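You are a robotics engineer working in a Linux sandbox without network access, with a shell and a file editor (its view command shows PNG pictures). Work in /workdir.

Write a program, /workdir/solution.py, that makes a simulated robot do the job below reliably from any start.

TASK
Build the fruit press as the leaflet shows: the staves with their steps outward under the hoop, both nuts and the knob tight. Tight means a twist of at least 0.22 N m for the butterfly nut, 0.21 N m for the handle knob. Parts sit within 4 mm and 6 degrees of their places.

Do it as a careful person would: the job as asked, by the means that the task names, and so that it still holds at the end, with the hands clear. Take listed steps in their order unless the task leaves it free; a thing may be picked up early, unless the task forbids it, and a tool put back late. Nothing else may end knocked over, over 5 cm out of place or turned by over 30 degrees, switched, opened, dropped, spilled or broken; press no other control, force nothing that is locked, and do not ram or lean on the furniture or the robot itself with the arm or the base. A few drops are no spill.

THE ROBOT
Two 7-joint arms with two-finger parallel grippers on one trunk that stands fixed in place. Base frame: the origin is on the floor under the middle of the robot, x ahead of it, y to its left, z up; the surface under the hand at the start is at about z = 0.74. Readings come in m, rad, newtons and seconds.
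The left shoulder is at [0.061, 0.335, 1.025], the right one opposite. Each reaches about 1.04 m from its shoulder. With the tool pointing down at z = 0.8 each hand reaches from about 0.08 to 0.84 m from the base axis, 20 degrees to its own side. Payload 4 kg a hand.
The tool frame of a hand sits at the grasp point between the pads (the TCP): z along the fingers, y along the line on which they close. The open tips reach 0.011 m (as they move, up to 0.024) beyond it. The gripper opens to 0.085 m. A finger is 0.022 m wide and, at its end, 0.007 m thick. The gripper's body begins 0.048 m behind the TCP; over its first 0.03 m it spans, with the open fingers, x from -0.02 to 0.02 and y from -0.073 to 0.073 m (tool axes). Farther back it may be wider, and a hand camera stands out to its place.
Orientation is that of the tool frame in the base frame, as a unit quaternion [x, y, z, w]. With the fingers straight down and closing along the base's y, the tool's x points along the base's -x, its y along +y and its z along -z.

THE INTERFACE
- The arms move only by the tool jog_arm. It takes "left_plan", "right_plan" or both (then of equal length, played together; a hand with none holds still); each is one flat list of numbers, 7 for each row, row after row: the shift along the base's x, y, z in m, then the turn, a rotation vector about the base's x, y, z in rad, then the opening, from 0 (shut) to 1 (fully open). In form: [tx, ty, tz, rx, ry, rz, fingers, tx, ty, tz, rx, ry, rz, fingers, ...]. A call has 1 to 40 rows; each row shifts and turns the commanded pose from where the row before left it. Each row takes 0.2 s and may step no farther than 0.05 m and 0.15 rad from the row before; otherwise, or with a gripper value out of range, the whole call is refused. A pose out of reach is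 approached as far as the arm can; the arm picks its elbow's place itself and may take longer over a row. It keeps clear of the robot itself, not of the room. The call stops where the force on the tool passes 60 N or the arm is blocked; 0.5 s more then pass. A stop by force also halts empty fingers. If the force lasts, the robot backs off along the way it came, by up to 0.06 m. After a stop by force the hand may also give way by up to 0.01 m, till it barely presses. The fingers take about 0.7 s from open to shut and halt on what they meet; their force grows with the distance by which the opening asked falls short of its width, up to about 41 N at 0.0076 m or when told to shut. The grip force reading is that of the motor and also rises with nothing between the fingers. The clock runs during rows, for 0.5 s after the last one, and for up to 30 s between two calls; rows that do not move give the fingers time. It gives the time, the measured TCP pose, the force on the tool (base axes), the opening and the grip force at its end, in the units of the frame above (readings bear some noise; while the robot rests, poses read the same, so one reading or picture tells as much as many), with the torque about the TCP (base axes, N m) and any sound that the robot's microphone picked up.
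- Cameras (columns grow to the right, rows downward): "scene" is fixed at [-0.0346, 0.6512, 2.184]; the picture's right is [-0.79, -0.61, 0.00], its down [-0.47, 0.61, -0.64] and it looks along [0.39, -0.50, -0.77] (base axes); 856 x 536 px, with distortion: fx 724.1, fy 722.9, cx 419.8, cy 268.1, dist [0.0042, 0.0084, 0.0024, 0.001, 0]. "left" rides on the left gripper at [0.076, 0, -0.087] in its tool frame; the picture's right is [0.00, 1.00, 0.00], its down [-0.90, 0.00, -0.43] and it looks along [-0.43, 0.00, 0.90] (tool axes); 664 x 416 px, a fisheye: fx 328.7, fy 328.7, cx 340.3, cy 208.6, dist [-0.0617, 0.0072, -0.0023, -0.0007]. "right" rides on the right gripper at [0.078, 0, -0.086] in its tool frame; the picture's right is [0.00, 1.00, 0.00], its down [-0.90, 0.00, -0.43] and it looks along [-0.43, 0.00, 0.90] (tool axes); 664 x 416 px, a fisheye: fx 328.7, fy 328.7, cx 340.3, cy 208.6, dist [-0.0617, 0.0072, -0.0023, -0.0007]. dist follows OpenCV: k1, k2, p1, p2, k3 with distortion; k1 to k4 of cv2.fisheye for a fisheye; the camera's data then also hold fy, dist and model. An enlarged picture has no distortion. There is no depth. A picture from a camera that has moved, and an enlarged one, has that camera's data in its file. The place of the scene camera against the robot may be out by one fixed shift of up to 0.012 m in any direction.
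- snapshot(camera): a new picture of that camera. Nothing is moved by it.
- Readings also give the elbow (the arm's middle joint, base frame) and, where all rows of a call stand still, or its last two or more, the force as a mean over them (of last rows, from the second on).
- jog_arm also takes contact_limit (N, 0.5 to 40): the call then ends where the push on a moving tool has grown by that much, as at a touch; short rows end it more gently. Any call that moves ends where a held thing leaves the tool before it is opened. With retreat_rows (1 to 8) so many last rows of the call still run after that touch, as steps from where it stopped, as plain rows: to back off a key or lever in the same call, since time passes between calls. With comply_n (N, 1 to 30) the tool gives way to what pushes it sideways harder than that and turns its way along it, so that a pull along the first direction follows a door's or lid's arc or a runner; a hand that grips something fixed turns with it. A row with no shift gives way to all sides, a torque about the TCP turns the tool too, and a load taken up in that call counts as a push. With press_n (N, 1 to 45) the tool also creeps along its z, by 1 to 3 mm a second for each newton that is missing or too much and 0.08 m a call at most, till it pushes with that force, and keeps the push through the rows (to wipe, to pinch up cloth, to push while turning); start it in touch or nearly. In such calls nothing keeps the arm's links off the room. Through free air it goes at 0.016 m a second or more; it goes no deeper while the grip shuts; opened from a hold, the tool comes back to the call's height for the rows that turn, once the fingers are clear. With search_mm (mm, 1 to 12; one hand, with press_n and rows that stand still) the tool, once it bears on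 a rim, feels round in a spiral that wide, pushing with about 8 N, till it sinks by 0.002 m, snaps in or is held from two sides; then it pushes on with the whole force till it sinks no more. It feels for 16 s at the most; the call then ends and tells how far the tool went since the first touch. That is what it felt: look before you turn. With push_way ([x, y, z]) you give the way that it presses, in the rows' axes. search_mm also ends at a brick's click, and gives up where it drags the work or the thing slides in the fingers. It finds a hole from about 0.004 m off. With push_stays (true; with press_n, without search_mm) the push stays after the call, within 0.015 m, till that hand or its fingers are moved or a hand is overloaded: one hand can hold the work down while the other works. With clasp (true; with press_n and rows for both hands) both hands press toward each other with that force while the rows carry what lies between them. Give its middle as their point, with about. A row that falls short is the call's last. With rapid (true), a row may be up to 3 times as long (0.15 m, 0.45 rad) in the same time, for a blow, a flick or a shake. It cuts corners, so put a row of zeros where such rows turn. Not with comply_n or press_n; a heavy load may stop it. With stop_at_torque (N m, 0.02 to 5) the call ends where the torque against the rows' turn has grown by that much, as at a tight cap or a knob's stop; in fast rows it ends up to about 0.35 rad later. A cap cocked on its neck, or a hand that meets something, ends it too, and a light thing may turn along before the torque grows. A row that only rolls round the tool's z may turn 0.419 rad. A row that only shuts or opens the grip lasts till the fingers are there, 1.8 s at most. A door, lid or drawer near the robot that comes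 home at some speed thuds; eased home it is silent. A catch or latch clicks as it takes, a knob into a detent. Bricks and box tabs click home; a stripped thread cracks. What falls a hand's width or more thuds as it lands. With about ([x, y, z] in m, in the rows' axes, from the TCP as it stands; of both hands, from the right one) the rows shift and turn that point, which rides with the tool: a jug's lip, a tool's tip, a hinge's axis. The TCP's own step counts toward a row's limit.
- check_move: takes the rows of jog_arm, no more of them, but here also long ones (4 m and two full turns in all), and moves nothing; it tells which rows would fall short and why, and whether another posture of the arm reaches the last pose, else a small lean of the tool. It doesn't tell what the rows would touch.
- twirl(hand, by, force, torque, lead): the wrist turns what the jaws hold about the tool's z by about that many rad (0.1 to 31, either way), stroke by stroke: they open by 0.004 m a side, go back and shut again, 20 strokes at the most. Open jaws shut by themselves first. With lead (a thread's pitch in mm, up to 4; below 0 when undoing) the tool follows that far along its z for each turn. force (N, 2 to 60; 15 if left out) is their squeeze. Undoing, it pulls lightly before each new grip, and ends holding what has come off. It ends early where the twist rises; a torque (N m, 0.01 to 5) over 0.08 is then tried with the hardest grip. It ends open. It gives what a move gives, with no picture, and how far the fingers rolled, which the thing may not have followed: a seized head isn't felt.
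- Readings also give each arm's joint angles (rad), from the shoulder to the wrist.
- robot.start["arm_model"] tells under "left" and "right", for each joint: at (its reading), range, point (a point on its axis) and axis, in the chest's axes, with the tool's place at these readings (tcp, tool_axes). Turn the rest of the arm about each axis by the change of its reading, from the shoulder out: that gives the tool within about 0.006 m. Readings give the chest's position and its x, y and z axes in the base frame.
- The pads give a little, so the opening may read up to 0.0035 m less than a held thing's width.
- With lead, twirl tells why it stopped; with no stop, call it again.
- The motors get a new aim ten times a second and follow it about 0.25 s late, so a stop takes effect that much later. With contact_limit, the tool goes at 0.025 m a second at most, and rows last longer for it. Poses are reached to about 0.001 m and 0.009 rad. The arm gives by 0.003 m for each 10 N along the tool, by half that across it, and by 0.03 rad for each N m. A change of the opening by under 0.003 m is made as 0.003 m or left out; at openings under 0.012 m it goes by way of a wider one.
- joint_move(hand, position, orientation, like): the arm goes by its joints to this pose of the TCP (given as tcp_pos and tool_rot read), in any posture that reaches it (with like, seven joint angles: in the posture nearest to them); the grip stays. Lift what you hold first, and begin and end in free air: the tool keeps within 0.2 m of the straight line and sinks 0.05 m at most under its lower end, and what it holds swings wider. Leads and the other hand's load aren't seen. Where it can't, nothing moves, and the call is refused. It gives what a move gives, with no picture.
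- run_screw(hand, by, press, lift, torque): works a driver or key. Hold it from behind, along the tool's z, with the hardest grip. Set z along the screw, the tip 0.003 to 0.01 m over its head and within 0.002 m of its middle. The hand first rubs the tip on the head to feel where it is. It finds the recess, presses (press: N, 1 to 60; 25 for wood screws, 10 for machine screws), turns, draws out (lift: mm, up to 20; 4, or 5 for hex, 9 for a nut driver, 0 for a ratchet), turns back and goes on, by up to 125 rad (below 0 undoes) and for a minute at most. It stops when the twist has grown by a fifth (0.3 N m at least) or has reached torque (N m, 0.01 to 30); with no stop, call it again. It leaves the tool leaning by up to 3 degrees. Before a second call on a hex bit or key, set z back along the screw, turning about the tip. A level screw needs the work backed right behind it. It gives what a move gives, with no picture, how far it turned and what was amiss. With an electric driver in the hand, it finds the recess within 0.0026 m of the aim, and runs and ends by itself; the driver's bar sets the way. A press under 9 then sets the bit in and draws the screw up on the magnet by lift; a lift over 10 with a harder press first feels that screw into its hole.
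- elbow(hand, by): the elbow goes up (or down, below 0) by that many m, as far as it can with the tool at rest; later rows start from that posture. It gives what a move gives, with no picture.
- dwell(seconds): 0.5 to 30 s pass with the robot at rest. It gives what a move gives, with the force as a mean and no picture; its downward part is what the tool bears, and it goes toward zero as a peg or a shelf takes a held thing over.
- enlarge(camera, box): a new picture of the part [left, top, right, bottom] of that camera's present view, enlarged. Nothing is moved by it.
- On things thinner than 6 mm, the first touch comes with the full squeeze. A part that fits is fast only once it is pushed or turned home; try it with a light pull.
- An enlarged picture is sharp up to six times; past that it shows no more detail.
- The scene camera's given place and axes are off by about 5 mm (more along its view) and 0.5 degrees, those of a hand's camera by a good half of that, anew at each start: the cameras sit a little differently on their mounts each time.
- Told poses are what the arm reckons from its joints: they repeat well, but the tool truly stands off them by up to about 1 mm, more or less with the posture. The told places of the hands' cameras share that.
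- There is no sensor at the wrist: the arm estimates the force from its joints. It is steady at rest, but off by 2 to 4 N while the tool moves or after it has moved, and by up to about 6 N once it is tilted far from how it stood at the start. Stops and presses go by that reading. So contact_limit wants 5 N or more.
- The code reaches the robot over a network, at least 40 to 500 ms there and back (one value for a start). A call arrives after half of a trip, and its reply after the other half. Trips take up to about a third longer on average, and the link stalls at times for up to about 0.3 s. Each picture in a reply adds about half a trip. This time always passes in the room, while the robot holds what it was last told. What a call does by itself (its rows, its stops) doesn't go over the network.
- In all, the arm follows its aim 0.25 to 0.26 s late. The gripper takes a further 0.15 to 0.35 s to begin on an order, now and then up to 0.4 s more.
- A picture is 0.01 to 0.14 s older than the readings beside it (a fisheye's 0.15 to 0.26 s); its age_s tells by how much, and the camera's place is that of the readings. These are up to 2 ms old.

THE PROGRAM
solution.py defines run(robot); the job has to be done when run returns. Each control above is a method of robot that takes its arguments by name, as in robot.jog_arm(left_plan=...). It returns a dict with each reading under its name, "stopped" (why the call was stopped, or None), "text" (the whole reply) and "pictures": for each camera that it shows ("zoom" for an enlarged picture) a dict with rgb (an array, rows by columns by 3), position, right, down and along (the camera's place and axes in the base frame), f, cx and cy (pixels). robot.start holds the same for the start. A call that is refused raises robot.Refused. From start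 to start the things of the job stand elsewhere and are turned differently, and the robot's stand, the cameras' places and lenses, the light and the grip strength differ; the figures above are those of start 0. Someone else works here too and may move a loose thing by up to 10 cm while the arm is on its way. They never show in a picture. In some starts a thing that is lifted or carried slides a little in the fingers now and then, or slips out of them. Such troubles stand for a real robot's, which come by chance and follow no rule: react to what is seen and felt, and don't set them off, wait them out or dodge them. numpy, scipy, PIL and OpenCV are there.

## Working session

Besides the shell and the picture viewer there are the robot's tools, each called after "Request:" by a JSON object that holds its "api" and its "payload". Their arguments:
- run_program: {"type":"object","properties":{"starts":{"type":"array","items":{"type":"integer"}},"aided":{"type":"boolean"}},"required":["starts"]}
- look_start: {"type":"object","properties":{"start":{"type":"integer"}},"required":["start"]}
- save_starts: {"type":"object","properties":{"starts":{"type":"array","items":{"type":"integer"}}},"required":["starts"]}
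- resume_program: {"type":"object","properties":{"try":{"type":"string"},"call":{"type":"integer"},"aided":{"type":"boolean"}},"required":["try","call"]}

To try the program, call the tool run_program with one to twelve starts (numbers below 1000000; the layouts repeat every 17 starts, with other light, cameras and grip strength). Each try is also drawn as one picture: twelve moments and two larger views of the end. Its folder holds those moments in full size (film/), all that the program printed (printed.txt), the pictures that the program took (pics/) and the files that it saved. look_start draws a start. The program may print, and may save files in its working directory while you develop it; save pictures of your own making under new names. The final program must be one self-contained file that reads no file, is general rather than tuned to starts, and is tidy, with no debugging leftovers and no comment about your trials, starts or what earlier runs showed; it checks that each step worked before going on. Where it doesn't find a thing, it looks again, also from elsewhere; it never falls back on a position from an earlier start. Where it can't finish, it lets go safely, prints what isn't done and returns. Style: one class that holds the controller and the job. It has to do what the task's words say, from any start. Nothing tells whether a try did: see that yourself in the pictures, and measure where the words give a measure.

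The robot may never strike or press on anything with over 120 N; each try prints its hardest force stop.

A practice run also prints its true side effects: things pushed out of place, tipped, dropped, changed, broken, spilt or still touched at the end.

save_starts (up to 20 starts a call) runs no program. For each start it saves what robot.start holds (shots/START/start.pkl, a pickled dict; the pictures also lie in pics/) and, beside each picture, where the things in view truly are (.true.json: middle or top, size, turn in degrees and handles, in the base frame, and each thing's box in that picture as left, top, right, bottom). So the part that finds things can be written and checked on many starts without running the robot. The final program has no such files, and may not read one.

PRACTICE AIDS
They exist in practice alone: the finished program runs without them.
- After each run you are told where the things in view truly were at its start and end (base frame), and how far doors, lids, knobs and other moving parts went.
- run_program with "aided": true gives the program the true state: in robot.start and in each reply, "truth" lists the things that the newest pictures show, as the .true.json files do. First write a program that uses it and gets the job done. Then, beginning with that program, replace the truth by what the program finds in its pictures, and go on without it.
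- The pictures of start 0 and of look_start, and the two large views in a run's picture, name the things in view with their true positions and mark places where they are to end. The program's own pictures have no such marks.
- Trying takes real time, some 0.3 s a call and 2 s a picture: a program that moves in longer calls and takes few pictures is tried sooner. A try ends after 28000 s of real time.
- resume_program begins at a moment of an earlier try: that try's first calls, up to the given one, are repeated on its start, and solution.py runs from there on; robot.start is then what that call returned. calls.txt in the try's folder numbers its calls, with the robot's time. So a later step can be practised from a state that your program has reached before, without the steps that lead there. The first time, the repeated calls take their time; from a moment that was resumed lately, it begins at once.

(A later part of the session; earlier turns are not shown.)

```bash
cd /workdir; cat src/b_shapes.py
```

```text
# ---------------------------------------------------------------- the parts

POST = 98.1
SLOT_ANGLES = (18 + 36 * np.arange(10)) * DEG
BOTH_ENDS = (0, np.pi)


def basin_model():
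    """The posts stand on its x axis and the spout points along -y."""
    pieces = [lathe([(81.8, 0), (86, 24)], "red", corners=96),
              lathe([(82, 5), (82, 24)], corners=96, hole=True, rims=[1]),
              lathe([(74.2, 5), (74.2, 27.8)], corners=96, rims=[1], sides=False, solid=False),
              lathe([(41.8, 5), (41.8, 27.8)], hole=True, rims=[1]),
              box(-15, 15, -117, -84, 8, 16, "red", rims=[1], sides=False)]
    for angle in SLOT_ANGLES:
        pieces.append(loft([rectangle(49.92, 61.23, -14.13, 14.13, 26.3), rectangle(48.75, 62.4, -15.3, 15.3, 27.8)],
                           hole=True, turn=angle))
    for end in BOTH_ENDS:
        pieces += [box(80, 112, -20, 20, 0, 5, "red", rims=[1], sides=False, turn=end),
                   lathe([(11, 4), (11, 26)], "red", POST, 16, rims=[], sides=False, turn=end),
                   lathe([(6.9, 26), (6.9, 140)], None, POST, 24, rims=[1], turn=end),
                   lathe([(4, 140), (4, 177.3), (3.2, 178.3)], None, POST, 24, rims=[2], turn=end)]
    return model(pieces, 2.5)


def stave_model():
    """Its step faces +y."""
    top = [rectangle(-14, 14, -5.5, 0.9, 79), rectangle(-14, 14, -5.5, 0.9, 95), rectangle(-11.4, 11.4, -5.5, -3, 102)]
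    return model([box(-14, 14, -5.5, 5.5, 0, 79, "wood"), loft(top, "wood", rims=[1, 2])], 2)


def hoop_model():
    """Its lugs lie on the y axis."""
    pieces = [lathe([(62.1, 0), (62.1, 15.5)], corners=96, solid=False, rounded=True),
              lathe([(59.1, 0), (59.1, 15.5)], corners=96, hole=True, rounded=True)]
    pieces += [box(-6.8, 6.8, 62, 83.8, 0.5, 14, "red", rounded=True, turn=end) for end in BOTH_ENDS]
    pieces += [box(59.5, 61.3, -8, 8, 0.3, 15.2, "red", rims=[], sides=False, turn=k * 15 * DEG) for k in range(24)]
    return model(pieces, 2)


def beam_model():
    """The beam along x, with the press plate below it and the screw above."""
    pieces = [box(-112, 112, -16, 16, 40, 62, "wood"),
              lathe([(46, 0), (46, 14)], "wood"),
              lathe([(13.4, 62), (13.4, 67)], corners=6, turn=30 * DEG),
              lathe([(6, 67), (6, 85.5)], corners=16, rims=[], sides=False),
              lathe([(10, 85.5), (10, 88.7)], corners=32),
              box(-5, 5, -5, 5, 88.7, 98),
              lathe([(4, 100), (4, 111.3), (3.2, 112.3)], corners=24, rims=[2])]
    pieces += [lathe([(4.76, 40), (4.76, 62)], None, POST, 24, hole=True, rims=[1], turn=end) for end in BOTH_ENDS]
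    return model(pieces, 1.5)


def handle_model():
    pieces = [lathe([(13, 0), (13, 12)], "red", corners=32), box(-5.1, 5.1, -5.1, 5.1, 0, 12, hole=True, rims=[1])]
    for end in BOTH_ENDS:
        pieces += [lathe([(6, 0), (8.9, 3), (8.9, 9), (6, 12)], "red", 58.2, 24, rims=[1, 2, 3], turn=end),
                   box(10, 58, -5.8, 5.8, 2.5, 9.3, "red", turn=end)]
    return model(pieces, 1)


def nut_model():
    wing = [(7, 3), (12.6, 3.7), (18.8, 12), (18.8, 20), (12.7, 20), (7, 10.7)]
    pieces = [lathe([(9, 0), (7.5, 10.7)], "brass", corners=32),
              lathe([(4.4, 0), (4.4, 10.7)], corners=24, hole=True, rims=[1])]
    return model(pieces + [plate(wing, -1.8, 1.8, "brass", turn=end) for end in BOTH_ENDS], 0.7)


def knob_model():
    flutes = 1 + 0.028 * np.cos(np.arange(48) * np.pi / 2)
    profile = [(14.95, 0), (14.95, 15), (14.07, 18.3), (9, 21.4)]
    return model([loft([circle(radius * flutes, z) for radius, z in profile], "black", rims=[0, 2, 3])], 1)


SHAPES = {"basin": basin_model(), "stave": stave_model(), "hoop": hoop_model(), "beam": beam_model(),
          "handle": handle_model(), "nut": nut_model(), "knob": knob_model(),
          "rack": model([box(-94, 94, -17, 17, 0, 19, "wood")]),
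          "leaflet": model([plate([(0, 0), (175, 0), (141, 265)], -211, 211, "paper")], 10)}


# ---------------------------------------------------------------- the robot

HANDS = ("left", "right")
SIDE = {"left": 1, "right": -1}
SHOULDER = {hand: np.array([0.061, 0.335 * SIDE[hand], 1.025]) for hand in HANDS}
UPPER_ARM, FOREARM, WRIST_TO_TCP = 0.4208, 0.3143, 0.3095
FULL_WIDTH = 0.0852
NOMINAL_MOUNT = pose_of_axes((0.0764, 0, -0.0863), (0, 1, 0), (-0.9026, 0, -0.4305), (-0.4305, 0, 0.9026))


def tip_reach(width):
    """How far the fingertips stand beyond the TCP at this opening."""
    return (11 + 57.15 * (np.cos(np.arcsin(width / (114.3 * MM) - 0.1)) - 0.764)) * MM


@functools.lru_cache(maxsize=256)
def gripper_model(width, whole=True):
    """The fingers at this opening, in the tool frame; whole adds the wrist and what it carries."""
    half, tip = width / MM / 2, tip_reach(width) / MM
    root = tip - 37.4
    pieces = [loft([rectangle(-20, 20, -45, 45, -98), rectangle(-20, 20, -45, 45, -80),
                    rectangle(-20, 20, -12, 12, -47)])]
    for end in BOTH_ENDS:
        pieces += [loft([rectangle(-x, x, half, half + 6.6, z) for x, z in ((11, root), (11, tip - 3), (8, tip))],
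                        turn=end),
                   box(-8, 8, half + 6.6, half + 15.5, root, tip - 7, turn=end),
                   loft([rectangle(-19.5, 19.5, 6, 19, -72), rectangle(-19.5, 19.5, half, half + 13, root)], turn=end),
                   loft([rectangle(-14, 14, 40, 70, -75), rectangle(-14, 14, half, half + 31, root)], turn=end)]
    if whole:
        pieces += [lathe([(40, -300), (40, -96)], corners=12), box(38, 102, -14, 14, -118, -80),
                   box(-56, -30, -20, 20, -118, -82), box(0, 83, -56, 56, -167, -142)]
    return model(pieces, 6)


def pads_model():
    """The wide-open pads in detail, from which a hand camera learns how it sits on its mount."""
    arc = [(6.3 + 4.7 * np.cos(angle), 6.3 + 4.7 * np.sin(angle)) for angle in np.linspace(0, np.pi / 2, 5)]
    outline = [(-11, -26.4), (11, -26.4)] + arc + [(-x, z) for x, z in reversed(arc)]
    pieces = []
    for end in BOTH_ENDS:
        pieces += [plate(outline, 44.16, 49.2, sides=False, turn=end),
                   plate(outline, 42.6, 44.16, rims=[1], sides=False, turn=end)]
    for piece in pieces:
        piece.edges = piece.edges[np.maximum(piece.edges[:, 2], piece.edges[:, 5]) > -20 * MM]
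    return model(pieces, 1)


def strain(hand, tool):
    """How awkward a pose is for the arm with its elbow up; infinite where it is out of reach or bounds."""
    wrist = tool[:3, 3] - WRIST_TO_TCP * tool[:3, 2] - SHOULDER[hand]
    stretch, tilt = norm(wrist), np.arccos(np.clip(-tool[2, 2], -1, 1))
    if not 0.3 < stretch < 0.728 or tilt > 58 * DEG or SIDE[hand] * tool[1, 3] < -0.32:
        return np.inf
    outward = wrist / stretch
    foot = (UPPER_ARM ** 2 - FOREARM ** 2 + stretch ** 2) / (2 * stretch)
    elbow = foot * outward + np.sqrt(UPPER_ARM ** 2 - foot ** 2) * unit((0, 0, 1) - outward[2] * outward)
    forearm = unit(wrist - elbow) @ tool[:3, :3]
    bend, roll = np.arccos(forearm[2]), abs(heading(forearm))
    bent_down = np.cross(unit(wrist - elbow), tool[:3, 2]) @ unit(np.cross((0, 0, 1), outward))
    if bent_down < 0.33 or bend > 1.97 or roll > 2.65:
        return np.inf
    return 1.5 * tilt + 0.1 * roll + 2 * max(0, roll - 2.1) + 30 * max(0, stretch - 0.69) + 3 * max(0, bend - 1.85)


def tool_at(arm, angles):
    """The pose of an arm's tool, in the chest's frame, at these joint angles."""
    place = np.eye(4)
    for point, axis, turn in zip(np.array(arm["point"]), np.array(arm["axis"]), angles - arm["at"]):
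        place = place @ pose(*point, *axis * turn) @ pose(*-point)
    return place @ pose_of_axes(arm["tcp"], *arm["tool_axes"])


def drawn_in(hand, tool):
    """The pose itself if the arm reaches it, or else the first that it does on the way to its shoulder."""
    inward = unit((SHOULDER[hand] - tool[:3, 3]) * (1, 1, 0))
    nearer = (pose(*inward * distance) @ tool for distance in np.arange(0, 0.25, 0.005))
    return next((option for option in nearer if np.isfinite(strain(hand, option))), tool)


def ascent(hand, tool, height):
    """The way up from a pose to a height: straight up, and inward where the arm's reach demands it."""
    rise = max(0.0, height - tool[2, 3])
    if np.isfinite(strain(hand, raised(tool, rise))):
        return [raised(tool, rise)]
    return [drawn_in(hand, raised(tool, part)) for part in np.linspace(0, rise, 2 + int(rise / 0.05))[1:]]


def tilt_and_swing(hand, tool, roll=0.0):
    """An orientation as a tilt from straight down and a heading, wound so that the wrist is near this roll."""
    axis = np.cross((0, 0, -1), tool[:3, 2])
    tilt = unit(axis) * np.arctan2(norm(axis), -tool[2, 2])
    bearing = heading(tool[:3, 3] - WRIST_TO_TCP * tool[:3, 2] - SHOULDER[hand]) + roll
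    return np.r_[tilt[:2], bearing + wrap(heading(pose(0, 0, 0, *-tilt)[:3, :3] @ tool[:3, 0]) - bearing)]


def roll_of(hand, tool):
    """How far the wrist is wound counter-clockwise, seen from above, from the middle of its range."""
    return wrap(tilt_and_swing(hand, tool)[2] - heading(tool[:3, 3] - WRIST_TO_TCP * tool[:3, 2] - SHOULDER[hand]))


def glide(hand, start, goal, roll, pace):
    """Poses, one for each row, that ease from start to goal without winding the wrist past its end."""
    first = np.r_[start[:3, 3], tilt_and_swing(hand, start, roll)]
    change = np.r_[goal[:3, 3], tilt_and_swing(hand, goal)] - first
    if abs(wrap(change[5])) < 0.3:
        change[5] = wrap(change[5])
    rows = max(norm(change[:3]) / pace, norm(change[3:]) / 0.135, 1)
    count = int(rows + 2.99) if rows > 1 else 1
    speeds = np.minimum(np.minimum(np.arange(count) + 1, count - np.arange(count)), 3)
    states = first + np.cumsum(speeds)[:, None] / speeds.sum() * change
    return [pose(*state[:5]) @ pose(rz=state[5]) @ DOWN for state in states]


# ---------------------------------------------------------------- how the parts are held and where they go

def grasp(centre, yaw, tilt, depth, width, final=True, cost=0.0):
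    """Pads that meet a part round centre and close along its y turned by yaw; their tips go depth farther (mm).

    A final grasp is good for fitting the part; the others serve only to move it.
    """
    place = pose(*np.array(centre) * MM, rz=yaw * DEG) @ pose(ry=tilt * DEG) @ DOWN
    beyond = (depth - 5.7 * abs(np.sin(2 * tilt * DEG))) * MM
    return Record(place=place @ pose(z=beyond - tip_reach(width * MM)), width=width * MM, final=final, cost=cost)


def off_the_table(place, grip):
    """A grasp on a part at this place, lifted as far as the fingertips need to clear the table."""
    tool = place @ grip.place
    clearance = (1.5 if grip.final else 0.4) * MM
    lift = max(0.0, TABLE + clearance - apply(tool, gripper_model(round(grip.width, 3)).bulk)[:, 2].min())
    return Record(place=inv(place) @ raised(tool, lift), width=grip.width, final=grip.final and lift < MM,
                  cost=grip.cost + (200 * lift if lift < 6 * MM else np.inf))


def alike(one, other):
    """Whether two grasps put the fingers in much the same places."""
    return norm((one.place - other.place)[:3, 3]) < 0.015 and abs(one.place[:3, 1] @ other.place[:3, 1]) > 0.9


def fallen_grasps(height, yaws, depth, width):
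    """Steep grasps, for a part that lies on its side or on its head."""
    return [grasp((0, 0, height), yaw + flip, sign * tilt, depth, width, False, 0.5)
            for yaw in yaws for flip in FLIPS for sign in (1, -1) for tilt in (35, 45, 55, 70, 90, 110, 135)]


def wing_grasp(yaw, tilt):
    """A grasp for a nut on its side, whose lower wing lies so flat that only the pads' lowest corner reaches it."""
    grip = grasp((0, 0, 16), yaw, tilt, 6.7 + 5.7 * abs(np.sin(2 * tilt * DEG)), 37.4, False, 0.5)
    grip.place = grip.place @ pose(6.3 * MM * np.sign(tilt) * np.clip((98 - abs(tilt)) / 15, -1, 1))
    return grip


TILTS = (0, 6, -6, 12, -12, 18, -18, 25, -25)
FLIPS = (0, 180)
GRASPS = {
    "stave": [grasp((0, -2.3, 91.5), flip, tilt, 10.5, 6.4) for flip in FLIPS for tilt in TILTS]
    + [grasp((0, -1, 88), 90 + flip, tilt, 10.5, 28, False, 0.5) for flip in FLIPS for tilt in TILTS]
    + [grip for height in (12, 35, 62, 85) for grip in fallen_grasps(height, [90], 3, 28)]
    + fallen_grasps(62, [0], 9, 11),
    "hoop": [grasp((0, 75.5 * end, 7.5), -90 * end + flip, tilt, 5.5, 13.6, not flip)
             for end in (1, -1) for flip in FLIPS for tilt in TILTS],
    "beam": [grasp((26 * np.cos(flip * DEG), 0, 52), flip, tilt, 9, 32) for flip in FLIPS for tilt in TILTS],
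    "handle": [grasp((0, 0, 6.5), flip + yaw, tilt, 4.5, 26, cost=abs(yaw) / 10)
               for flip in FLIPS for yaw in (0, 22.5, -22.5) for tilt in TILTS],
    "nut": [grasp((0, 0, 16), 90 + flip, tilt, 7, 37.6, not tilt) for flip in FLIPS for tilt in TILTS]
    + [grasp((0, 0, 6), flip, tilt, 3, 17, False, 0.5) for flip in FLIPS for tilt in TILTS]
    + [wing_grasp(yaw + flip, sign * tilt)
       for yaw in (77, 90, 103) for flip in FLIPS for sign in (1, -1) for tilt in (45, 55, 70, 85, 98, 115)],
    "knob": [grasp((0, 0, 9), yaw, tilt, 6, 29.7, not tilt) for yaw in range(15, 360, 30) for tilt in TILTS]
    + fallen_grasps(9, range(15, 180, 30), 6, 29.7),
    "basin": [grasp((63.2 * np.cos(yaw * DEG), 63.2 * np.sin(yaw * DEG), 18), yaw + 90 + flip, 0, 7, 45.6)
              for yaw in range(0, 360, 10) for flip in FLIPS],
}

# A nut runs down its stud by the tips of its wings; round its hub, the pads' edges can drive the wings hard.
HUB_GRASPS = [grasp((0, 0, 6), flip, 0, 3, 17) for flip in FLIPS]

SLOTS = [pose(rz=angle) @ pose(55.57 * MM, 0, 9 * MM, rz=-90 * DEG) for angle in SLOT_ANGLES]
RACK_SLOTS = [pose(36 * MM * k, 0, 5 * MM) for k in range(-2, 3)]
UPRIGHT, LEANING, LYING = ([pose(rx=angle * DEG) for angle in angles] for angles in ((0,), (28, -28), (90, -90)))
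ANY_WAY = np.arange(0, 360, 15) * DEG

# The knob is too round for its outline to tell how it lies, so every way of resting on two lobes is tried.
ON_LOBES = [pose(rz=yaw) @ LYING[0] @ pose(rz=15 * DEG) for yaw in ANY_WAY]

# The leaflet's steps: what is done, with which kind of part, and every way it may sit, in the basin's frame.
STEPS = (("the five staves away from the spout", "stave", SLOTS[:5]),
         ("the five staves on the spout's side", "stave", SLOTS[5:]),
         ("the hoop", "hoop", [pose(z=88 * MM, rz=end) for end in BOTH_ENDS]),
         ("the beam", "beam", [pose(z=100 * MM, rz=end) for end in BOTH_ENDS]),
         ("the butterfly nuts", "nut", [pose(x * MM, 0, 162 * MM, rz=yaw) for x in (POST, -POST) for yaw in ANY_WAY]),
         ("the handle", "handle", [pose(z=188.5 * MM, rz=end) for end in BOTH_ENDS]),
         ("the knob", "knob", [pose(z=200.3 * MM, rz=yaw) for yaw in ANY_WAY[::2]]))

THREADED = ("nut", "knob")
REVERSIBLE = SWIVELLING = ("hoop", "handle")
PITCH, THREAD_LENGTH = 1.25 * MM, 7.3 * MM
TWIST, TWIST_WHEN_SLIPPING = 0.45, 0.33

# For each part: the height above its seat at which it begins to engage.
ENTRY = {"stave": 18.8 * MM, "hoop": 23 * MM, "beam": 38.3 * MM, "nut": 16.3 * MM, "handle": 24 * MM, "knob": 12 * MM}

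# For each thing: the colour by which it is sought, and the headings that are tried, in degrees.
LOOKS = {"leaflet": ("paper", range(-30, 31, 3)), "basin": ("red", range(0, 360, 6)),
         "beam": ("wood", range(0, 180, 5)), "rack": ("wood", range(0, 180, 5)), "stave": ("wood", range(0, 360, 6)),
         "hoop": ("red", range(0, 180, 6)), "handle": ("red", range(0, 180, 6)),
         "nut": ("brass", range(0, 180, 10)), "knob": ("black", (0, 15))}
```

```bash
cd /workdir; cat src/c_pictures.py; cat dev/off.py; cat dev/x.py; cat dev/build.sh
```

```text
# ---------------------------------------------------------------- pictures

def make_view(picture, mount, width):
    """A picture with its camera's true pose and the features in which edges and colours are sought."""
    told = pose_of_axes(picture["position"], picture["right"], picture["down"], picture["along"])
    tool = told @ inv(NOMINAL_MOUNT)
    red, green, blue = cv2.split(np.log(cv2.GaussianBlur(picture["rgb"].astype(np.float32), (0, 0), 0.8) + 20))
    return Record(tool=tool, camera=tool @ mount, width=width, f=picture["f"], centre=(picture["cx"], picture["cy"]),
                  fisheye=picture["dist"][:4] if picture.get("model") == "fisheye" else None,
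                  features=np.dstack(((red + green + blue) / 3, 1.5 * (red - green), 1.5 * (green - blue))))


def project(view, points):
    """Pixels of points that are given in the base frame."""
    local = apply(inv(view.camera), points)
    if view.fisheye is None:
        scale = 1 / np.maximum(local[:, 2], 1e-4)
    else:
        radius = np.maximum(np.hypot(local[:, 0], local[:, 1]), 1e-9)
        angle = np.arctan2(radius, local[:, 2])
        scale = angle * np.polyval([*view.fisheye[::-1], 1], np.minimum(angle, 1.3) ** 2) / radius
    return local[:, :2] * scale[:, None] * view.f + view.centre


def in_picture(view, pixels):
    inside = ((pixels > 4) & (pixels < np.array(view.features.shape[1::-1]) - 5)).all(1)
    return inside if view.fisheye is None else inside & (norm(pixels - view.centre, axis=1) < 0.94 * view.f)


def visible_edges(view, bodies, blockers):
    """Points and tangents of those edges of the bodies that the camera sees. A body is a model and its pose."""
    eye = view.camera[:3, 3]
    points, tangents = [], []
    for shape, place in bodies:
        facing = np.einsum("ijk,ik->ij", shape.normals, unit(apply(inv(place), eye) - shape.points))
        seen = np.where(shape.smooth, facing.prod(1) < 0, facing.max(1) > 0.02)
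        points.append(apply(place, shape.points[seen]))
        tangents.append(shape.tangents[seen] @ place[:3, :3].T)
    points, tangents = np.vstack(points), np.vstack(tangents)
    keep = in_picture(view, project(view, points)) & (norm(np.cross(tangents, unit(points - eye)), axis=1) > 0.25)
    for shape, place in bodies + blockers:
        keep[keep] = ~hidden(shape, apply(inv(place), points[keep]), apply(inv(place), eye))
    return points[keep], tangents[keep]


def edge_strengths(view, points, tangents, frame, span):
    """The picture's contrast within span pixels across each edge, and how the edge shifts as the frame moves."""
    pixels = project(view, points)
    along = unit(project(view, points + 1e-4 * tangents) - pixels)
    across = along[:, ::-1] * (-1, 1)
    axes = frame[:3, :3].T
    motions = [*axes, *(np.cross(axis, points - frame[:3, 3]) for axis in axes)]
    shifts = np.column_stack([((project(view, points + 1e-5 * motion) - pixels) * across).sum(1) / 1e-5
                              for motion in motions])
    line = pixels[:, None] + np.arange(-span - 1, span + 2)[:, None] * across[:, None]
    values = sum(cv2.remap(view.features, (line + side * along[:, None]).astype(np.float32), None, cv2.INTER_LINEAR,
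                           borderMode=cv2.BORDER_REPLICATE) for side in (-2, 0, 2)) / 3
    return norm(values[:, 2:] - values[:, :-2], axis=2), shifts


def ridges(strengths):
    """The strengths with all but their clear local maxima set to zero."""
    inner = strengths[:, 1:-1]
    peaks = (inner >= strengths[:, :-2]) & (inner > strengths[:, 2:]) & (inner > 0.03)
    return np.pad(inner * peaks, ((0, 0), (1, 1)))


def telling_edges(shifts, limits):
    """Indices of 400 edge points, drawn so that every way of moving is witnessed by equally many."""
    travel = shifts * limits
    leverage = np.cumsum((travel @ inv(travel.T @ travel + len(travel) * np.eye(6)) * travel).sum(1))
    return np.searchsorted(leverage, (np.arange(400) + 0.5) / 400 * leverage[-1])


def vote(strengths, shifts, limits, tolerance):
    """The motion, within the limits, that brings most edges onto contrast."""
    span = strengths.shape[1] // 2
    travel = limits * np.percentile(np.abs(shifts), 80, axis=0)
    step = max(1.5, tolerance, travel.max() / 15)
    counts = (travel / step).astype(int) * (travel >= np.sort(travel)[-3])
    motions = grid(*(np.linspace(-limit, limit, 2 * count + 1) * (count > 0) for limit, count in zip(limits, counts)))
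    reward = np.minimum(ridges(strengths) / 0.15, 1)
    reward = np.max([np.roll(reward, k, 1) * np.exp(-0.5 * (k / step) ** 2) for k in range(-8, 9)], axis=0)
    columns = (motions.astype(np.float32) @ shifts.T.astype(np.float32) + span + 0.5).astype(np.int32)
    total = reward[np.arange(len(shifts)), np.clip(columns, 0, 2 * span)].mean(1)
    return motions[np.argmax(total - 0.02 * ((motions / limits) ** 2).sum(1))]


def nearest_edges(strengths):
    """Offset, in pixels, and weight of the most likely edge on each line."""
    span = strengths.shape[1] // 2
    offsets = np.arange(-span, span + 1)
    peaks = ridges(strengths)
    best = np.clip(np.argmax(np.sqrt(peaks) * np.exp(-1.4 * (offsets / span) ** 2), axis=1), 1, 2 * span - 1)
    rows = np.arange(len(best))
    before, top, after = (strengths[rows, best + k] for k in (-1, 0, 1))
    fraction = np.clip(0.5 * (before - after) / np.minimum(before - 2 * top + after, -1e-9), -0.5, 0.5)
    return offsets[best] + fraction, np.minimum(peaks[rows, best] / 0.15, 1)


def fit_edges(views, bodies, blockers, frame, limits):
    """Moves bodies as one, by about the limits along and round the frame's axes at most, to match the views.

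    Returns that motion, in the base frame, and the share of the visible edges that the pictures bear out.
    """
    limits = np.array(limits, float)
    motion = np.zeros(6)
    for stage, reach in enumerate((None, 5, 3.4, 2.5, 2.5)):
        if stage < 2:
            begun = frame @ pose(*motion) @ inv(frame)
            moved = [(shape, begun @ place) for shape, place in bodies]
            sights = [(view, *visible_edges(view, moved, blockers(view))) for view in views]
            sights = [sight for sight in sights if len(sight[1]) > 20]
            if not sights:
                return np.eye(4), 0.0
            tolerance = max(1.2, *(0.3 * MM * view.f / norm(points - view.camera[:3, 3], axis=1).mean()
                                   for view, points, _ in sights))
        if stage == 0:
            farthest = max(np.abs(edge_strengths(*sight, frame, 1)[1] * limits).sum(1).max() for sight in sights)
            reach = min(110, 8 + farthest) / tolerance
        now = frame @ pose(*motion)
        since = now @ inv(frame) @ inv(begun)
        found = [edge_strengths(view, apply(since, points), tangents, now, round(reach * tolerance))
                 for view, points, tangents in sights]
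        strengths, shifts = (np.vstack(part) for part in zip(*found))
        telling = telling_edges(shifts, limits)
        if stage == 0:
            motion = vote(strengths[telling], shifts[telling], limits, tolerance)
            continue
        offsets, weights = nearest_edges(strengths)
        prior, step = (6 * tolerance / limits) ** 2, np.zeros(6)
        for _ in range(6):
            trust = weights / (1 + ((offsets - shifts @ step) / (reach * tolerance / 4)) ** 2) ** 1.5
            step = np.linalg.solve(shifts.T @ (shifts * trust[:, None]) + np.diag(prior),
                                   shifts.T @ (trust * offsets) - prior * motion)
        motion = numbers(pose(*motion) @ pose(*step))
    agreed = (weights > 0) & (np.abs(offsets - shifts @ step) < tolerance)
    return frame @ pose(*motion) @ inv(frame), agreed[telling].mean()


# ---------------------------------------------------------------- maps of the table

TABLE = 0.74
CELL = 2 * MM
MAP_X, MAP_Y = np.arange(0.2, 1.0, CELL), np.arange(-0.72, 0.64, CELL)
LEVELS = (4 * MM, 10 * MM, 50 * MM)


def stands(place):
    """Whether a thing at this place stands upright on the table."""
    return place[2, 2] > np.cos(3 * DEG) and abs(place[2, 3] - TABLE) < 4 * MM


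def settled(place):
    """Where a part that is let go at this place comes to rest: one that leans only a little rights itself."""
    return pose(*place[:2, 3], TABLE, rz=heading(place[:3, 0])) if place[2, 2] > 0.8 else place


def outline_mask(view, bodies, margin):
    """The pixels that the bodies cover, widened by a margin."""
    mask = np.zeros(view.features.shape[:2], np.uint8)
    for shape, place in bodies:
        for solid in shape.solids:
            corners = solid.corners
            if len(corners) <= 12:
                corners = np.vstack([(corners[:, None] * share + corners * (1 - share)).reshape(-1, 3)
                                     for share in (0, 0.25, 0.5)])
            pixels = project(view, apply(place, corners))
            cv2.fillConvexPoly(mask, cv2.convexHull(pixels.round().astype(np.int32)), 1)
    return cv2.dilate(mask, np.ones((2 * margin + 1, 2 * margin + 1), np.uint8)) > 0


def add_maps(view):
    """Gives a wide view its colour pictures, and the pixel and weight of every map cell at each level."""
    shape = len(MAP_X), len(MAP_Y)
    view.cells, view.weights = [], []
    for level in LEVELS:
        points = grid(MAP_X, MAP_Y, [TABLE + level])
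        pixels = project(view, points)
        view.cells.append(pixels.reshape(*shape, 2).astype(np.float32))
        weights = in_picture(view, pixels) * (0.3 / norm(points - view.camera[:3, 3], axis=1)) ** 4
        view.weights.append(weights.reshape(shape).astype(np.float32))
    view.fingers = outline_mask(view, [(gripper_model(view.width, False), view.tool)], 10)
    on_table = (view.weights[0] > 0) & (np.abs(MAP_X - 0.6) < 0.15)[:, None] & (np.abs(MAP_Y) < 0.55)
    columns, rows = view.cells[0][on_table].astype(int).T
    grey = np.median(view.features[rows, columns][~view.fingers[rows, columns]], axis=0)
    luma, redness, yellowness = cv2.split(view.features - grey)
    luma = luma - cv2.medianBlur(np.clip(luma * 40 + 128, 0, 255).astype(np.uint8), 61) / np.float32(40) + 3.2
    warm = np.clip((redness + yellowness - 0.25) / 0.5, 0, 1)
    view.colours = {"red": np.clip((redness - 0.25) / 0.4, 0, 1), "wood": np.clip((yellowness - 0.2) / 0.3, 0, 1),
                    "brass": np.clip((yellowness - 0.4 * redness - 0.1) / 0.3, 0, 1), "warm": warm,
                    "black": np.clip((-luma - 0.1) / 0.35, 0, 1) * (1 - warm), "paper": np.clip(luma / 0.15, -1, 1)}
    return view


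def colour_maps(views, colour, known):
    """At each level, how strongly the views show this colour at each cell; known bodies are left out."""
    total, weight = np.zeros((2, len(LEVELS), len(MAP_X), len(MAP_Y)), np.float32)
    for view in views:
        clear = (~(view.fingers | outline_mask(view, known, 3))).astype(np.float32)
        for k, cells in enumerate(view.cells):
            both = cv2.remap(np.dstack((view.colours[colour] * clear, clear)), cells, None, cv2.INTER_LINEAR)
            total[k] += both[..., 0] * view.weights[k]
            weight[k] += both[..., 1] * view.weights[k]
    return total / (weight + 0.02)


def stencil(bodies):
    """At each level, square pictures that are positive inside the bodies' coloured solids and negative round them."""
    reach = max(norm(apply(place, shape.points)[:, :2], axis=1).max() for shape, place in bodies)
    steps = np.arange(-int(reach / CELL) - 7, int(reach / CELL) + 8) * CELL
    gap = np.full((len(LEVELS), len(steps), len(steps)), 1.0)
    for k, (shape, place) in itertools.product(range(len(LEVELS)), bodies):
        coloured = [solid.colour is not None for solid in shape.solids]
        gaps = distances(shape, apply(inv(place), grid(steps, steps, [LEVELS[k]])))[:, coloured].min(1)
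        gap[k] = np.minimum(gap[k], gaps.reshape(gap[k].shape))
    inside = (gap < 0) & (gap > -8 * MM)
    outside = (gap > 4 * MM) & (gap < 12 * MM) & inside.any((1, 2), keepdims=True)
    return (inside / inside.sum() - outside / outside.sum()).astype(np.float32)


def best_matches(maps, stencils, yaws, allowed, count):
    """The best few (score, pose) of stencils on maps, at least 2 cm apart."""
    middle = (stencils.shape[1] - 1) / 2
    best, best_yaw = np.full(allowed.shape, -1, np.float32), np.zeros(allowed.shape)
    for yaw in yaws:
        turn = cv2.getRotationMatrix2D((middle, middle), yaw / DEG, 1)
        score = sum(cv2.filter2D(level, -1, cv2.warpAffine(kernel, turn, kernel.shape), borderType=cv2.BORDER_CONSTANT)
                    for level, kernel in zip(maps, stencils) if kernel.any())
        best_yaw[score > best] = yaw
        best = np.maximum(best, score)
    best[~allowed] = -1
    matches = []
    for _ in range(count):
        row, column = np.unravel_index(best.argmax(), best.shape)
        matches.append((float(best[row, column]), pose(MAP_X[row], MAP_Y[column], TABLE, rz=best_yaw[row, column])))
        cv2.circle(best, (int(column), int(row)), 10, -1, -1)
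    return matches


def colour_evidence(view, colour, known, tabletop):
    """A picture that is 1 on this colour and -1 on others, and 0 off the table and wherever known bodies are."""
    columns, rows = view.cells[0][tabletop & (view.weights[0] > 0)].round().astype(int).T
    free = np.zeros(view.fingers.shape, np.uint8)
    free[rows, columns] = 1
    free = cv2.morphologyEx(free, cv2.MORPH_CLOSE, np.ones((5, 5), np.uint8)) > 0
    free &= ~(view.fingers | outline_mask(view, known, 1))
    return ((2 * view.colours[colour] - 1) * free).astype(np.float32)


def outline_scores(views, evidence, surface, positions, turns):
    """For many poses at once, how much more of the sought colour than of others their outlines enclose."""
    points, normals = (np.swapaxes(turns.as_matrix() @ vectors.T, 1, 2) for vectors in surface)
    points = points + positions[:, None]
    scores = -np.maximum(TABLE - 2 * MM - points[..., 2].min(1), 0) / 0.03
    for view, picture in zip(views, evidence):
        pixels = project(view, points.reshape(-1, 3)).reshape(len(points), -1, 2).astype(np.float32)
        facing = np.maximum((normals * unit(view.camera[:3, 3] - positions)[:, None]).sum(2), 0)
        scores += (cv2.remap(picture, pixels, None, cv2.INTER_LINEAR) * facing).mean(1) * 4 / len(views)
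    return scores


def fit_outline(views, evidence, shape, seeds, random):
    """Poses in any attitude whose outlines enclose the colour best, bred from random ones that touch the seeds."""
    points, normals = skin(shape, 260)
    surface = points - shape.middle, normals
    turns = Rotation.from_quat(random.normal(size=(1500, 4)))
    positions = random.choice(seeds, len(turns)) - turns.apply(random.choice(surface[0], len(turns)))
    scores = outline_scores(views, evidence, surface, positions, turns)
    for count, rounds, step in ((300, 20, 0.5), (100, 40, 0.3), (40, 80, 0.15), (20, 60, 0.05)):
        best = np.argsort(-scores)[:count]
        positions, turns, scores = positions[best], turns[best], scores[best]
        for _ in range(rounds):
            change = random.normal(size=(count, 6)) * step * random.random((count, 6)) ** 2
            tried = positions + change[:, :3] * shape.radius / 2, turns * Rotation.from_rotvec(2 * change[:, 3:])
            gained = outline_scores(views, evidence, surface, *tried)
            better = (gained > scores)[:, None]
            positions, scores = np.where(better, tried[0], positions), np.maximum(gained, scores)
            turns = Rotation.from_quat(np.where(better, tried[1].as_quat(), turns.as_quat()))
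    found = []
    for k in np.argsort(-scores):
        place = pose(*positions[k], *turns[k].as_rotvec()) @ pose(*-shape.middle)
        if all(norm(np.abs(place[:3, :3].T @ other[:3, :3]) - np.eye(3)) > 0.3
               or norm(apply(place, shape.middle) - apply(other, shape.middle)) > 0.008 for _, other in found):
            found.append((scores[k], place))
    return found[:3]


def likenesses(shape, place):
    """The pose and those that are turned from it by half a turn about the shape's middle, which look much alike."""
    turns = (np.eye(4), HALF_TURN, DOWN, HALF_TURN @ DOWN)
    return [place @ pose(*shape.middle) @ turn @ pose(*-shape.middle) for turn in turns]


import sys,pickle,time,glob
exec(''.join(open(f).read() for f in sorted(glob.glob('/workdir/src/[a-c]_*.py'))))
from mont import mont
from layouts import truth
def pic(path):
    p=pickle.load(open(path+'.pkl','rb')); p['rgb']=cv2.imread(path+'.png')[:,:,::-1]; return p
def view_of(path,mount=NOMINAL_MOUNT):
    p=pic(path); v=make_view(p,mount,p.get('width',FULL_WIDTH)); v.rgb=p['rgb']; return v
def draw(v,sets,scale=1):
    im=cv2.resize(np.ascontiguousarray(v.rgb[:,:,::-1]),None,fx=scale,fy=scale)
    for (b,bl),col in zip(sets,[(0,255,0),(255,255,0),(255,0,255)]*9):
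        for u in project(v,visible_edges(v,b,bl)[0]): cv2.circle(im,tuple(np.round(((u+.5)*scale-.5)*16).astype(int)),10,col,-1,cv2.LINE_AA,4)
    return im
PADS=pads_model()
def calib(d):
    mount=NOMINAL_MOUNT
    for names,lim in((('f',),(.007,.007,.007,.008,.008,.008)),(('f','fa','fb'),(.002,.002,.002,.01,.01,.01))):
        vs=[view_of(d+n,mount) for n in names]
        for v in vs: v.camera=mount
        m,sc=fit_edges(vs,[(PADS,np.eye(4))],lambda v:[],mount,lim); mount=inv(m)@mount
    return mount,sc
def load(run,n):
    """view n of a dev run, with .things {name:(parent,place,where)}"""
    d=sorted(glob.glob(f'/workdir/runs/{run:03d}_*'))[0] if isinstance(run,int) else run
    p=pickle.load(open(f'{d}/v{n:03d}.pkl','rb')); p['rgb']=cv2.imread(f'{d}/v{n:03d}.jpg')[:,:,::-1]
    v=make_view(p,p['mount'],p['width']); v.rgb=p['rgb']; v.things=p['things']; v.hand=p['hand']; v.mount=p['mount']; return v
np.set_printoptions(suppress=True,linewidth=200,precision=2)
def MAIN(b):
    p = b.robot.start["left_tcp_pos"]
    run, call, w = ("045_start130", 203, 0.0065) if abs(p[0] - 0.4923) < 0.003 else ("045_start128", 74, 0.0062)
    b.restore(f"/workdir/runs/{run}/states.pkl", call)
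    b.robot.start.setdefault("arm_model", pickle.load(open("/workdir/shots/0/start.pkl", "rb"))["arm_model"])
    b.reading.setdefault("chest position", [0, 0, 1.0247])
    b.berth = b.things["basin"].place[:2, 3]
    b.tabletop = (MAP_X > b.table_edge + 0.004)[:, None] & (np.abs(MAP_Y) < 0.55)
    t = b.held("left"); t.grasp.width = w
    seat = min(SLOTS, key=lambda s: norm((b.things["basin"].place @ s - t.haunts[-1])[:3, 3]))
    try:
        b.insert("left", t, seat); b.check_in_seat("left", t); t.fast = True
    except RuntimeError as e:
        _log("SETBACK", e); print(e); b.unsettled = True
    for _ in range(5):
        if t.fast: break
        seats = b.open_seats(STEPS[0][2]) or b.open_seats(STEPS[1][2])
        b.persist(b.advance, "stave", seats)
    b.withdraw()
#!/bin/bash
# build.sh [final | extra.py]
cd /workdir
if [ "$1" = final ]; then cat src/[a-z]_*.py | grep -v "self\.debug(" > solution.py; else cat src/[a-z]_*.py dev/debug.py $1 > solution.py; fi
python3 -m py_compile solution.py && wc -l solution.py
```

```bash
cd /workdir; cat dev/debug.py; cat dev/st.py; ls runs | tail -30; grep -n "ANYHOW\|SETBACK\|FELT" runs/049_start133/log.txt runs/049_start140/log.txt
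```

```text
# ======================================================================== dev only
import pickle, traceback, time as _time
_Base = PressBuilder
def _log(*a):
    with open("log.txt", "a") as f: print(*a, file=f)
class PressBuilder(_Base):
    n = 0; calls = 0; SAVE = True
    def debug(self, *a): _log("   ", *a)
    def call(self, control, **k):
        t0 = _time.time(); r = _Base.call(self, control, **k); self.calls += 1; self.spent = getattr(self, 'spent', {}); self.spent[control] = round(self.spent.get(control, 0) + _time.time() - t0, 1)
        if control not in ("enlarge", "snapshot"):
            h = k.get("hand") or ("left" if "left_plan" in k else "right")
            o = {a: b for a, b in k.items() if not a.endswith("_plan") and a != "hand"}
            _log(f"#{self.calls} t{r['time']:.0f} {control[:5]} {h[0]} n{len(k.get(h + '_plan', [])) // 7}", o or "", r[h + "_tcp_pos"], "F", r[h + "_contact_force"], *(["M", r[h + "_moment"]] if getattr(self, "moments", 0) else []), "w", r[h + "_width"], "q", " ".join(f"{q:.1f}" for q in r[h + "_joint angles"]), "el", round(r[h + "_elbow"][2], 2), ("STOP " + r["stopped"].replace("the force on the tool changed by as much as", "limit")[8:90]) if r["stopped"] else "")
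            if control != "jog_arm" or "search_mm" in k: _log("      TEXT", " | ".join(l for l in r["text"].split("\n") if not l.startswith(("left_", "right_", "chest", "time"))))
        else: self._pic = list(r["pictures"].values())[-1] if control == "snapshot" else r["pictures"]["zoom"]
        self.last = r
        try:
            st = {a: b for a, b in self.__dict__.items() if a in ("opening", "mount", "table_edge", "surveys")}; st["tabletop"] = None
            st["things"] = {n: {a: b for a, b in t.__dict__.items() if a not in ("shape", "views")} for n, t in self.things.items()}
            self.states = getattr(self, "states", {}); self.states[self.calls] = pickle.dumps(st)
        except Exception as e: _log("state", e)
        return r
    def picture(self, hand, points=None):
        v = _Base.picture(self, hand, points); self.n += 1; v.n = self.n; v.rgb = self._pic["rgb"]; v.im = None
        d = {a: b for a, b in self._pic.items() if a != "rgb"}; d.update(width=v.width, mount=self.mount[hand], hand=hand, call=self.calls, things={n: (t.parent, t.place, self.where(t)) for n, t in self.things.items()})
        pickle.dump(d, open(f"v{v.n:03d}.pkl", "wb")); cv2.imwrite(f"v{v.n:03d}.jpg", v.rgb[:, :, ::-1], [1, 95])
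        return v
    def match(self, views, things, frame, limits, *a, **k):
        m, ag = _Base.match(self, views, things, frame, limits, *a, **k)
        if views[0].fisheye is None and not getattr(self, "quiet", 0):
            for v in views[:1]:
                if v.im is None: v.im = np.ascontiguousarray(v.rgb[:, :, ::-1])
                pts = visible_edges(v, [(s, m @ p) for s, p in self.bodies(things)], self.bodies(self.others(things)) + [(gripper_model(v.width, False), v.tool)])[0]
                for u in project(v, pts): cv2.circle(v.im, tuple(np.round(u * 16).astype(int)), 12, (255, 255, 0) if things[0].parent else (0, 255, 0), -1, cv2.LINE_AA, 4)
                cv2.imwrite(f"o{v.n:03d}.jpg", v.im, [1, 88])
            _log(f"    v{v.n} fit {things[0].name}+{len(things) - 1} ag {ag:.2f} n {len(pts)} d", np.round(numbers(inv(frame) @ m @ frame) * 1000, 1))
        return m, ag
    def survey(self, *a, **k):
        _Base.survey(self, *a, **k)
        _log("SURVEY edge", round(self.table_edge, 3), {t.name: None if t.place is None else np.round(numbers(t.place), 3)[[0, 1, 5]].tolist() for t in self.children(None)})
    def search_anyhow(self, views, thing):
        self.quiet = 1; t0 = _time.time(); _log("SEARCH", thing.name, "views", views[0].n, views[-1].n)
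        try: _Base.search_anyhow(self, views, thing)
        finally: self.quiet = 0; _log("  took", round(_time.time() - t0))
    def restore(self, path, call):
        st = pickle.loads(pickle.load(open(path, "rb"))[call]); th = st.pop("things"); self.__dict__.update(st)
        for n, d in th.items(): self.things[n].__dict__.update(d)
def run(robot):
    np.set_printoptions(suppress=True, linewidth=200)
    for h in HANDS:
        if h not in robot.start['pictures']: robot.start['pictures'][h] = robot.snapshot(camera=h)['pictures'][h]
    b = PressBuilder(robot); t0 = _time.time()
    try: MAIN(b)
    except Exception: _log(traceback.format_exc()); print(traceback.format_exc()[-100:])
    _log("real", round(_time.time() - t0), getattr(b, "spent", "")); pickle.dump(getattr(b, "states", {}), open("states.pkl", "wb"))
def MAIN(b): b.run()
from sim import *
def state(run, call, cls=Dry):
    b = cls(Fake()); S = pickle.load(open(f'/workdir/runs/{run}/states.pkl','rb'))
    st = pickle.loads(S[call if call > 0 else max(S)]); th = st.pop("things"); b.__dict__.update(st)
    for n, d in th.items(): b.things[n].__dict__.update(d)
    return b
def why(b, thing):
    place = b.where(thing); obstacles = np.vstack((b.bulk(b.others([thing])), apply(place, thing.shape.bulk)))
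    for hand, grip in itertools.product(HANDS, GRASPS[thing.kind]):
        tool = place @ grip.place; tilt = np.arccos(-tool[2,2]) / DEG
        if tilt < 60 and np.isfinite(strain(hand, tool)):
            g = gripper_model(round(grip.width + b.GAP, 3))
            print(hand, 'w', grip.width, 'tilt', round(tilt), 'gtilt', round(np.arccos(-grip.place[2,2]) / DEG), 'at', np.round(grip.place[:3,3]*1000), 'strain', round(strain(hand, tool), 2), 'sight', round((tool @ NOMINAL_MOUNT)[2, 2], 2), 'low', round((apply(tool, g.bulk)[:, 2].min() - TABLE) * 1000, 1), 'appr', b.approachable(hand, tool, grip.width + b.GAP, obstacles))
044_start95
044_start96
044_start97
044_start98
044_start99
045_start124
045_start125
045_start126
045_start127
045_start128
045_start129
045_start130
045_start131
046_start128
046_start129
046_start130
047_start130
048_start128
049_start132
049_start133
049_start136
049_start137
049_start138
049_start139
049_start140
049_start141
049_start142
049_start143
049_start144
049_start145
runs/049_start133/log.txt:102:    SETBACK the stave 5 is not where it was
runs/049_start133/log.txt:123:    ANYHOW stave 5 [0.519 0.34  0.749] [0.46 0.43 0.42 0.38 0.36] [ 0.521  0.39   0.747  1.564 -0.109  0.113]
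runs/049_start133/log.txt:127:    ANYHOW stave 5 [0.593 0.291 0.791] [0.52 0.39 0.38 0.36 0.36] [ 0.522  0.289  0.746 -1.572 -0.024 -0.021]
runs/049_start133/log.txt:133:    ANYHOW stave 5 [ 0.42  -0.139  0.798] [0.29] [ 0.422 -0.135  0.748  0.008  0.057  2.854]
runs/049_start133/log.txt:150:    ANYHOW stave 5 [0.52  0.339 0.751] [0.44 0.43 0.42 0.4  0.36] [ 0.521  0.391  0.748  0.175 -2.138  2.141]
runs/049_start133/log.txt:154:    ANYHOW stave 5 [0.599 0.284 0.796] [0.41 0.38 0.34 0.34 0.32] [ 0.521  0.39   0.749  1.554  0.205 -0.202]
runs/049_start133/log.txt:160:    ANYHOW stave 5 [ 0.414 -0.138  0.799] [0.25] [ 0.415 -0.138  0.749  0.021  0.14   2.874]
runs/049_start133/log.txt:339:    FELT stave 8 True
runs/049_start133/log.txt:377:    FELT stave 6 True
runs/049_start133/log.txt:409:    SETBACK no stave was found
runs/049_start133/log.txt:428:    ANYHOW stave 5 [ 0.419 -0.137  0.801] [0.75] [ 0.418 -0.137  0.75   0.004 -0.007  2.851]
runs/049_start140/log.txt:103:    SETBACK the stave 2 left the fingers
runs/049_start140/log.txt:124:    ANYHOW stave 2 [0.689 0.226 0.753] [0.5  0.45 0.4  0.36 0.35] [ 0.724  0.262  0.753  1.537 -0.65  -0.539]
runs/049_start140/log.txt:128:    ANYHOW stave 2 [0.721 0.273 0.796] [0.5  0.48 0.42 0.41 0.4 ] [ 0.661  0.191  0.747 -1.364  0.407 -0.651]
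runs/049_start140/log.txt:132:    ANYHOW stave 2 [0.717 0.27  0.954] [0.61 0.61 0.6  0.59 0.58] [ 0.724  0.264  0.759  1.581 -0.674 -0.495]
runs/049_start140/log.txt:188:    SETBACK the left hand fell short
runs/049_start140/log.txt:209:    SETBACK the stave 4 is not where it was
runs/049_start140/log.txt:228:    ANYHOW stave 4 [ 0.51  -0.25   0.748] [0.47 0.39 0.38 0.36 0.33] [ 0.488 -0.21   0.748 -0.317  1.923 -1.842]
runs/049_start140/log.txt:234:    ANYHOW stave 4 [0.681 0.327 0.792] [0.19] [ 0.679  0.325  0.745 -0.026 -0.113  2.246]
runs/049_start140/log.txt:238:    ANYHOW stave 4 [0.559 0.073 0.798] [0.32] [ 0.561  0.071  0.748  0.007  0.013 -0.097]
runs/049_start140/log.txt:255:    ANYHOW stave 4 [ 0.512 -0.255  0.75 ] [0.46 0.44 0.34 0.33 0.33] [ 0.488 -0.21   0.748 -0.308  1.92  -1.837]
runs/049_start140/log.txt:261:    ANYHOW stave 4 [0.554 0.068 0.8  ] [0.33] [ 0.556  0.072  0.749  0.043  0.013 -0.122]
runs/049_start140/log.txt:265:    ANYHOW stave 4 [0.674 0.322 0.797] [0.2] [0.678 0.324 0.745 0.094 0.175 2.242]
runs/049_start140/log.txt:280:    SETBACK the stave 6 left the fingers
runs/049_start140/log.txt:301:    ANYHOW stave 4 [0.631 0.138 0.747] [0.66 0.62 0.52 0.5  0.43] [ 0.581  0.136  0.746 -1.224  1.184 -1.188]
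runs/049_start140/log.txt:309:    ANYHOW stave 6 [ 0.516 -0.261  0.749] [0.46 0.46 0.45 0.4  0.38] [ 0.488 -0.209  0.746  1.545  0.369  0.403]
runs/049_start140/log.txt:315:    ANYHOW stave 6 [0.554 0.067 0.798] [0.38] [ 0.562  0.071  0.747 -0.01   0.007 -0.121]
runs/049_start140/log.txt:319:    ANYHOW stave 6 [0.561 0.276 0.796] [0.23] [ 0.561  0.268  0.74  -0.    -0.     1.575]
runs/049_start140/log.txt:336:    ANYHOW stave 6 [ 0.513 -0.255  0.749] [0.49 0.42 0.35 0.33 0.33] [ 0.488 -0.21   0.747 -0.37   1.931 -1.874]
runs/049_start140/log.txt:356:    ANYHOW stave 6 [0.555 0.074 0.796] [0.38] [ 0.561  0.071  0.747 -0.035  0.009 -0.131]
runs/049_start140/log.txt:360:    ANYHOW stave 6 [0.561 0.269 0.796] [0.36] [ 0.564  0.273  0.745 -0.061 -0.038  1.567]
runs/049_start140/log.txt:527:    SETBACK the right hand was stopped: stopped in row 1 (right hand): the force on the tool changed by as much as was asked; the commanded pose now lies on the row's line, as far along as the tool got
runs/049_start140/log.txt:547:    SETBACK the right hand was stopped: stopped in row 1 (right hand): the force on the tool changed by as much as was asked; the commanded pose now lies on the row's line, as far along as the tool got
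runs/049_start140/log.txt:563:    SETBACK the right hand was stopped: stopped in row 1 (right hand): the force on the tool changed by as much as was asked; the commanded pose now lies on the row's line, as far along as the tool got
runs/049_start140/log.txt:583:    SETBACK the right hand was stopped: stopped in row 1 (right hand): the force on the tool changed by as much as was asked; the commanded pose now lies on the row's line, as far along as the tool got
runs/049_start140/log.txt:606:    SETBACK the right hand was stopped: stopped in row 3 (right hand): the arm was blocked (hand on something outside); the commanded pose is now the measured one
runs/049_start140/log.txt:610:    SETBACK the right hand was stopped: stopped in row 3 (right hand): the arm was blocked (hand on something outside); the commanded pose is now the measured one
runs/049_start140/log.txt:650:    SETBACK the stave 2 is not where it was
runs/049_start140/log.txt:667:    ANYHOW stave 2 [ 0.604 -0.442  0.749] [0.45 0.44 0.36 0.34 0.34] [ 0.551 -0.444  0.756 -1.298  1.289 -1.082]
runs/049_start140/log.txt:671:    ANYHOW stave 2 [ 0.557 -0.441  0.791] [0.46 0.44 0.41 0.4  0.38] [ 0.529 -0.446  0.755  1.166  1.267  1.262]
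runs/049_start140/log.txt:675:    ANYHOW stave 2 [ 0.624 -0.438  0.791] [0.46 0.39 0.38 0.37 0.37] [ 0.551 -0.444  0.757 -1.297  1.293 -1.077]
runs/049_start140/log.txt:683:    ANYHOW stave 6 [0.555 0.073 0.799] [0.76] [ 0.556  0.071  0.749 -0.008  0.003 -0.094]
runs/049_start140/log.txt:702:    ANYHOW stave 2 [ 0.599 -0.441  0.756] [0.44 0.34 0.34 0.32 0.32] [ 0.552 -0.444  0.757 -1.302  1.291 -1.081]
runs/049_start140/log.txt:706:    ANYHOW stave 2 [ 0.62  -0.439  0.791] [0.45 0.42 0.39 0.38 0.36] [ 0.552 -0.444  0.756 -1.281  1.298 -1.067]
runs/049_start140/log.txt:710:    ANYHOW stave 2 [ 0.54  -0.443  0.791] [0.44 0.42 0.4  0.4  0.36] [ 0.629 -0.442  0.746  1.126 -1.135 -1.191]
runs/049_start140/log.txt:811:    FELT stave 4 True
runs/049_start140/log.txt:814:    SETBACK no stave was found
runs/049_start140/log.txt:831:    ANYHOW stave 2 [ 0.603 -0.442  0.75 ] [0.48 0.44 0.44 0.42 0.4 ] [ 0.63  -0.44   0.752 -1.161 -1.215  1.285]
runs/049_start140/log.txt:835:    ANYHOW stave 2 [ 0.557 -0.441  0.791] [0.46 0.44 0.36 0.33 0.32] [ 0.552 -0.442  0.752 -1.241  1.263 -1.126]
runs/049_start140/log.txt:839:    ANYHOW stave 2 [ 0.624 -0.438  0.791] [0.48 0.42 0.4  0.35 0.34] [ 0.552 -0.444  0.756 -1.293  1.293 -1.075]
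runs/049_start140/log.txt:860:    ANYHOW stave 2 [ 0.582 -0.444  0.758] [0.4  0.38 0.35 0.34 0.34] [ 0.552 -0.443  0.752 -1.245  1.27  -1.111]
runs/049_start140/log.txt:864:    ANYHOW stave 2 [ 0.62  -0.438  0.791] [0.38 0.36 0.36 0.34 0.31] [ 0.551 -0.443  0.752 -1.276  1.248 -1.139]
runs/049_start140/log.txt:868:    ANYHOW stave 2 [ 0.543 -0.448  0.791] [0.49 0.44 0.41 0.38 0.38] [ 0.551 -0.445  0.754  1.212  1.321  1.181]
runs/049_start140/log.txt:871:    SETBACK no stave was found
runs/049_start140/log.txt:888:    ANYHOW stave 2 [ 0.603 -0.442  0.747] [0.44 0.43 0.37 0.36 0.34] [ 0.551 -0.444  0.756 -1.304  1.289 -1.082]
runs/049_start140/log.txt:892:    ANYHOW stave 2 [ 0.557 -0.441  0.791] [0.67 0.46 0.45 0.36 0.34] [ 0.631 -0.439  0.755 -1.178 -1.26   1.274]
runs/049_start140/log.txt:913:    SETBACK the stave 2 is not where it was
runs/049_start140/log.txt:934:    ANYHOW stave 2 [ 0.613 -0.441  0.753] [0.62 0.53 0.47 0.44 0.42] [ 0.637 -0.396  0.755 -0.525 -1.927  1.93 ]
runs/049_start140/log.txt:964:    SETBACK the fingers missed the stave 2
runs/049_start140/log.txt:987:    SETBACK the fingers missed the stave 2
runs/049_start140/log.txt:1031:    SETBACK the fingers missed the stave 2
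runs/049_start140/log.txt:1054:    SETBACK the fingers missed the stave 2
runs/049_start140/log.txt:1098:    SETBACK the fingers missed the stave 2
runs/049_start140/log.txt:1121:    SETBACK the fingers missed the stave 2
```

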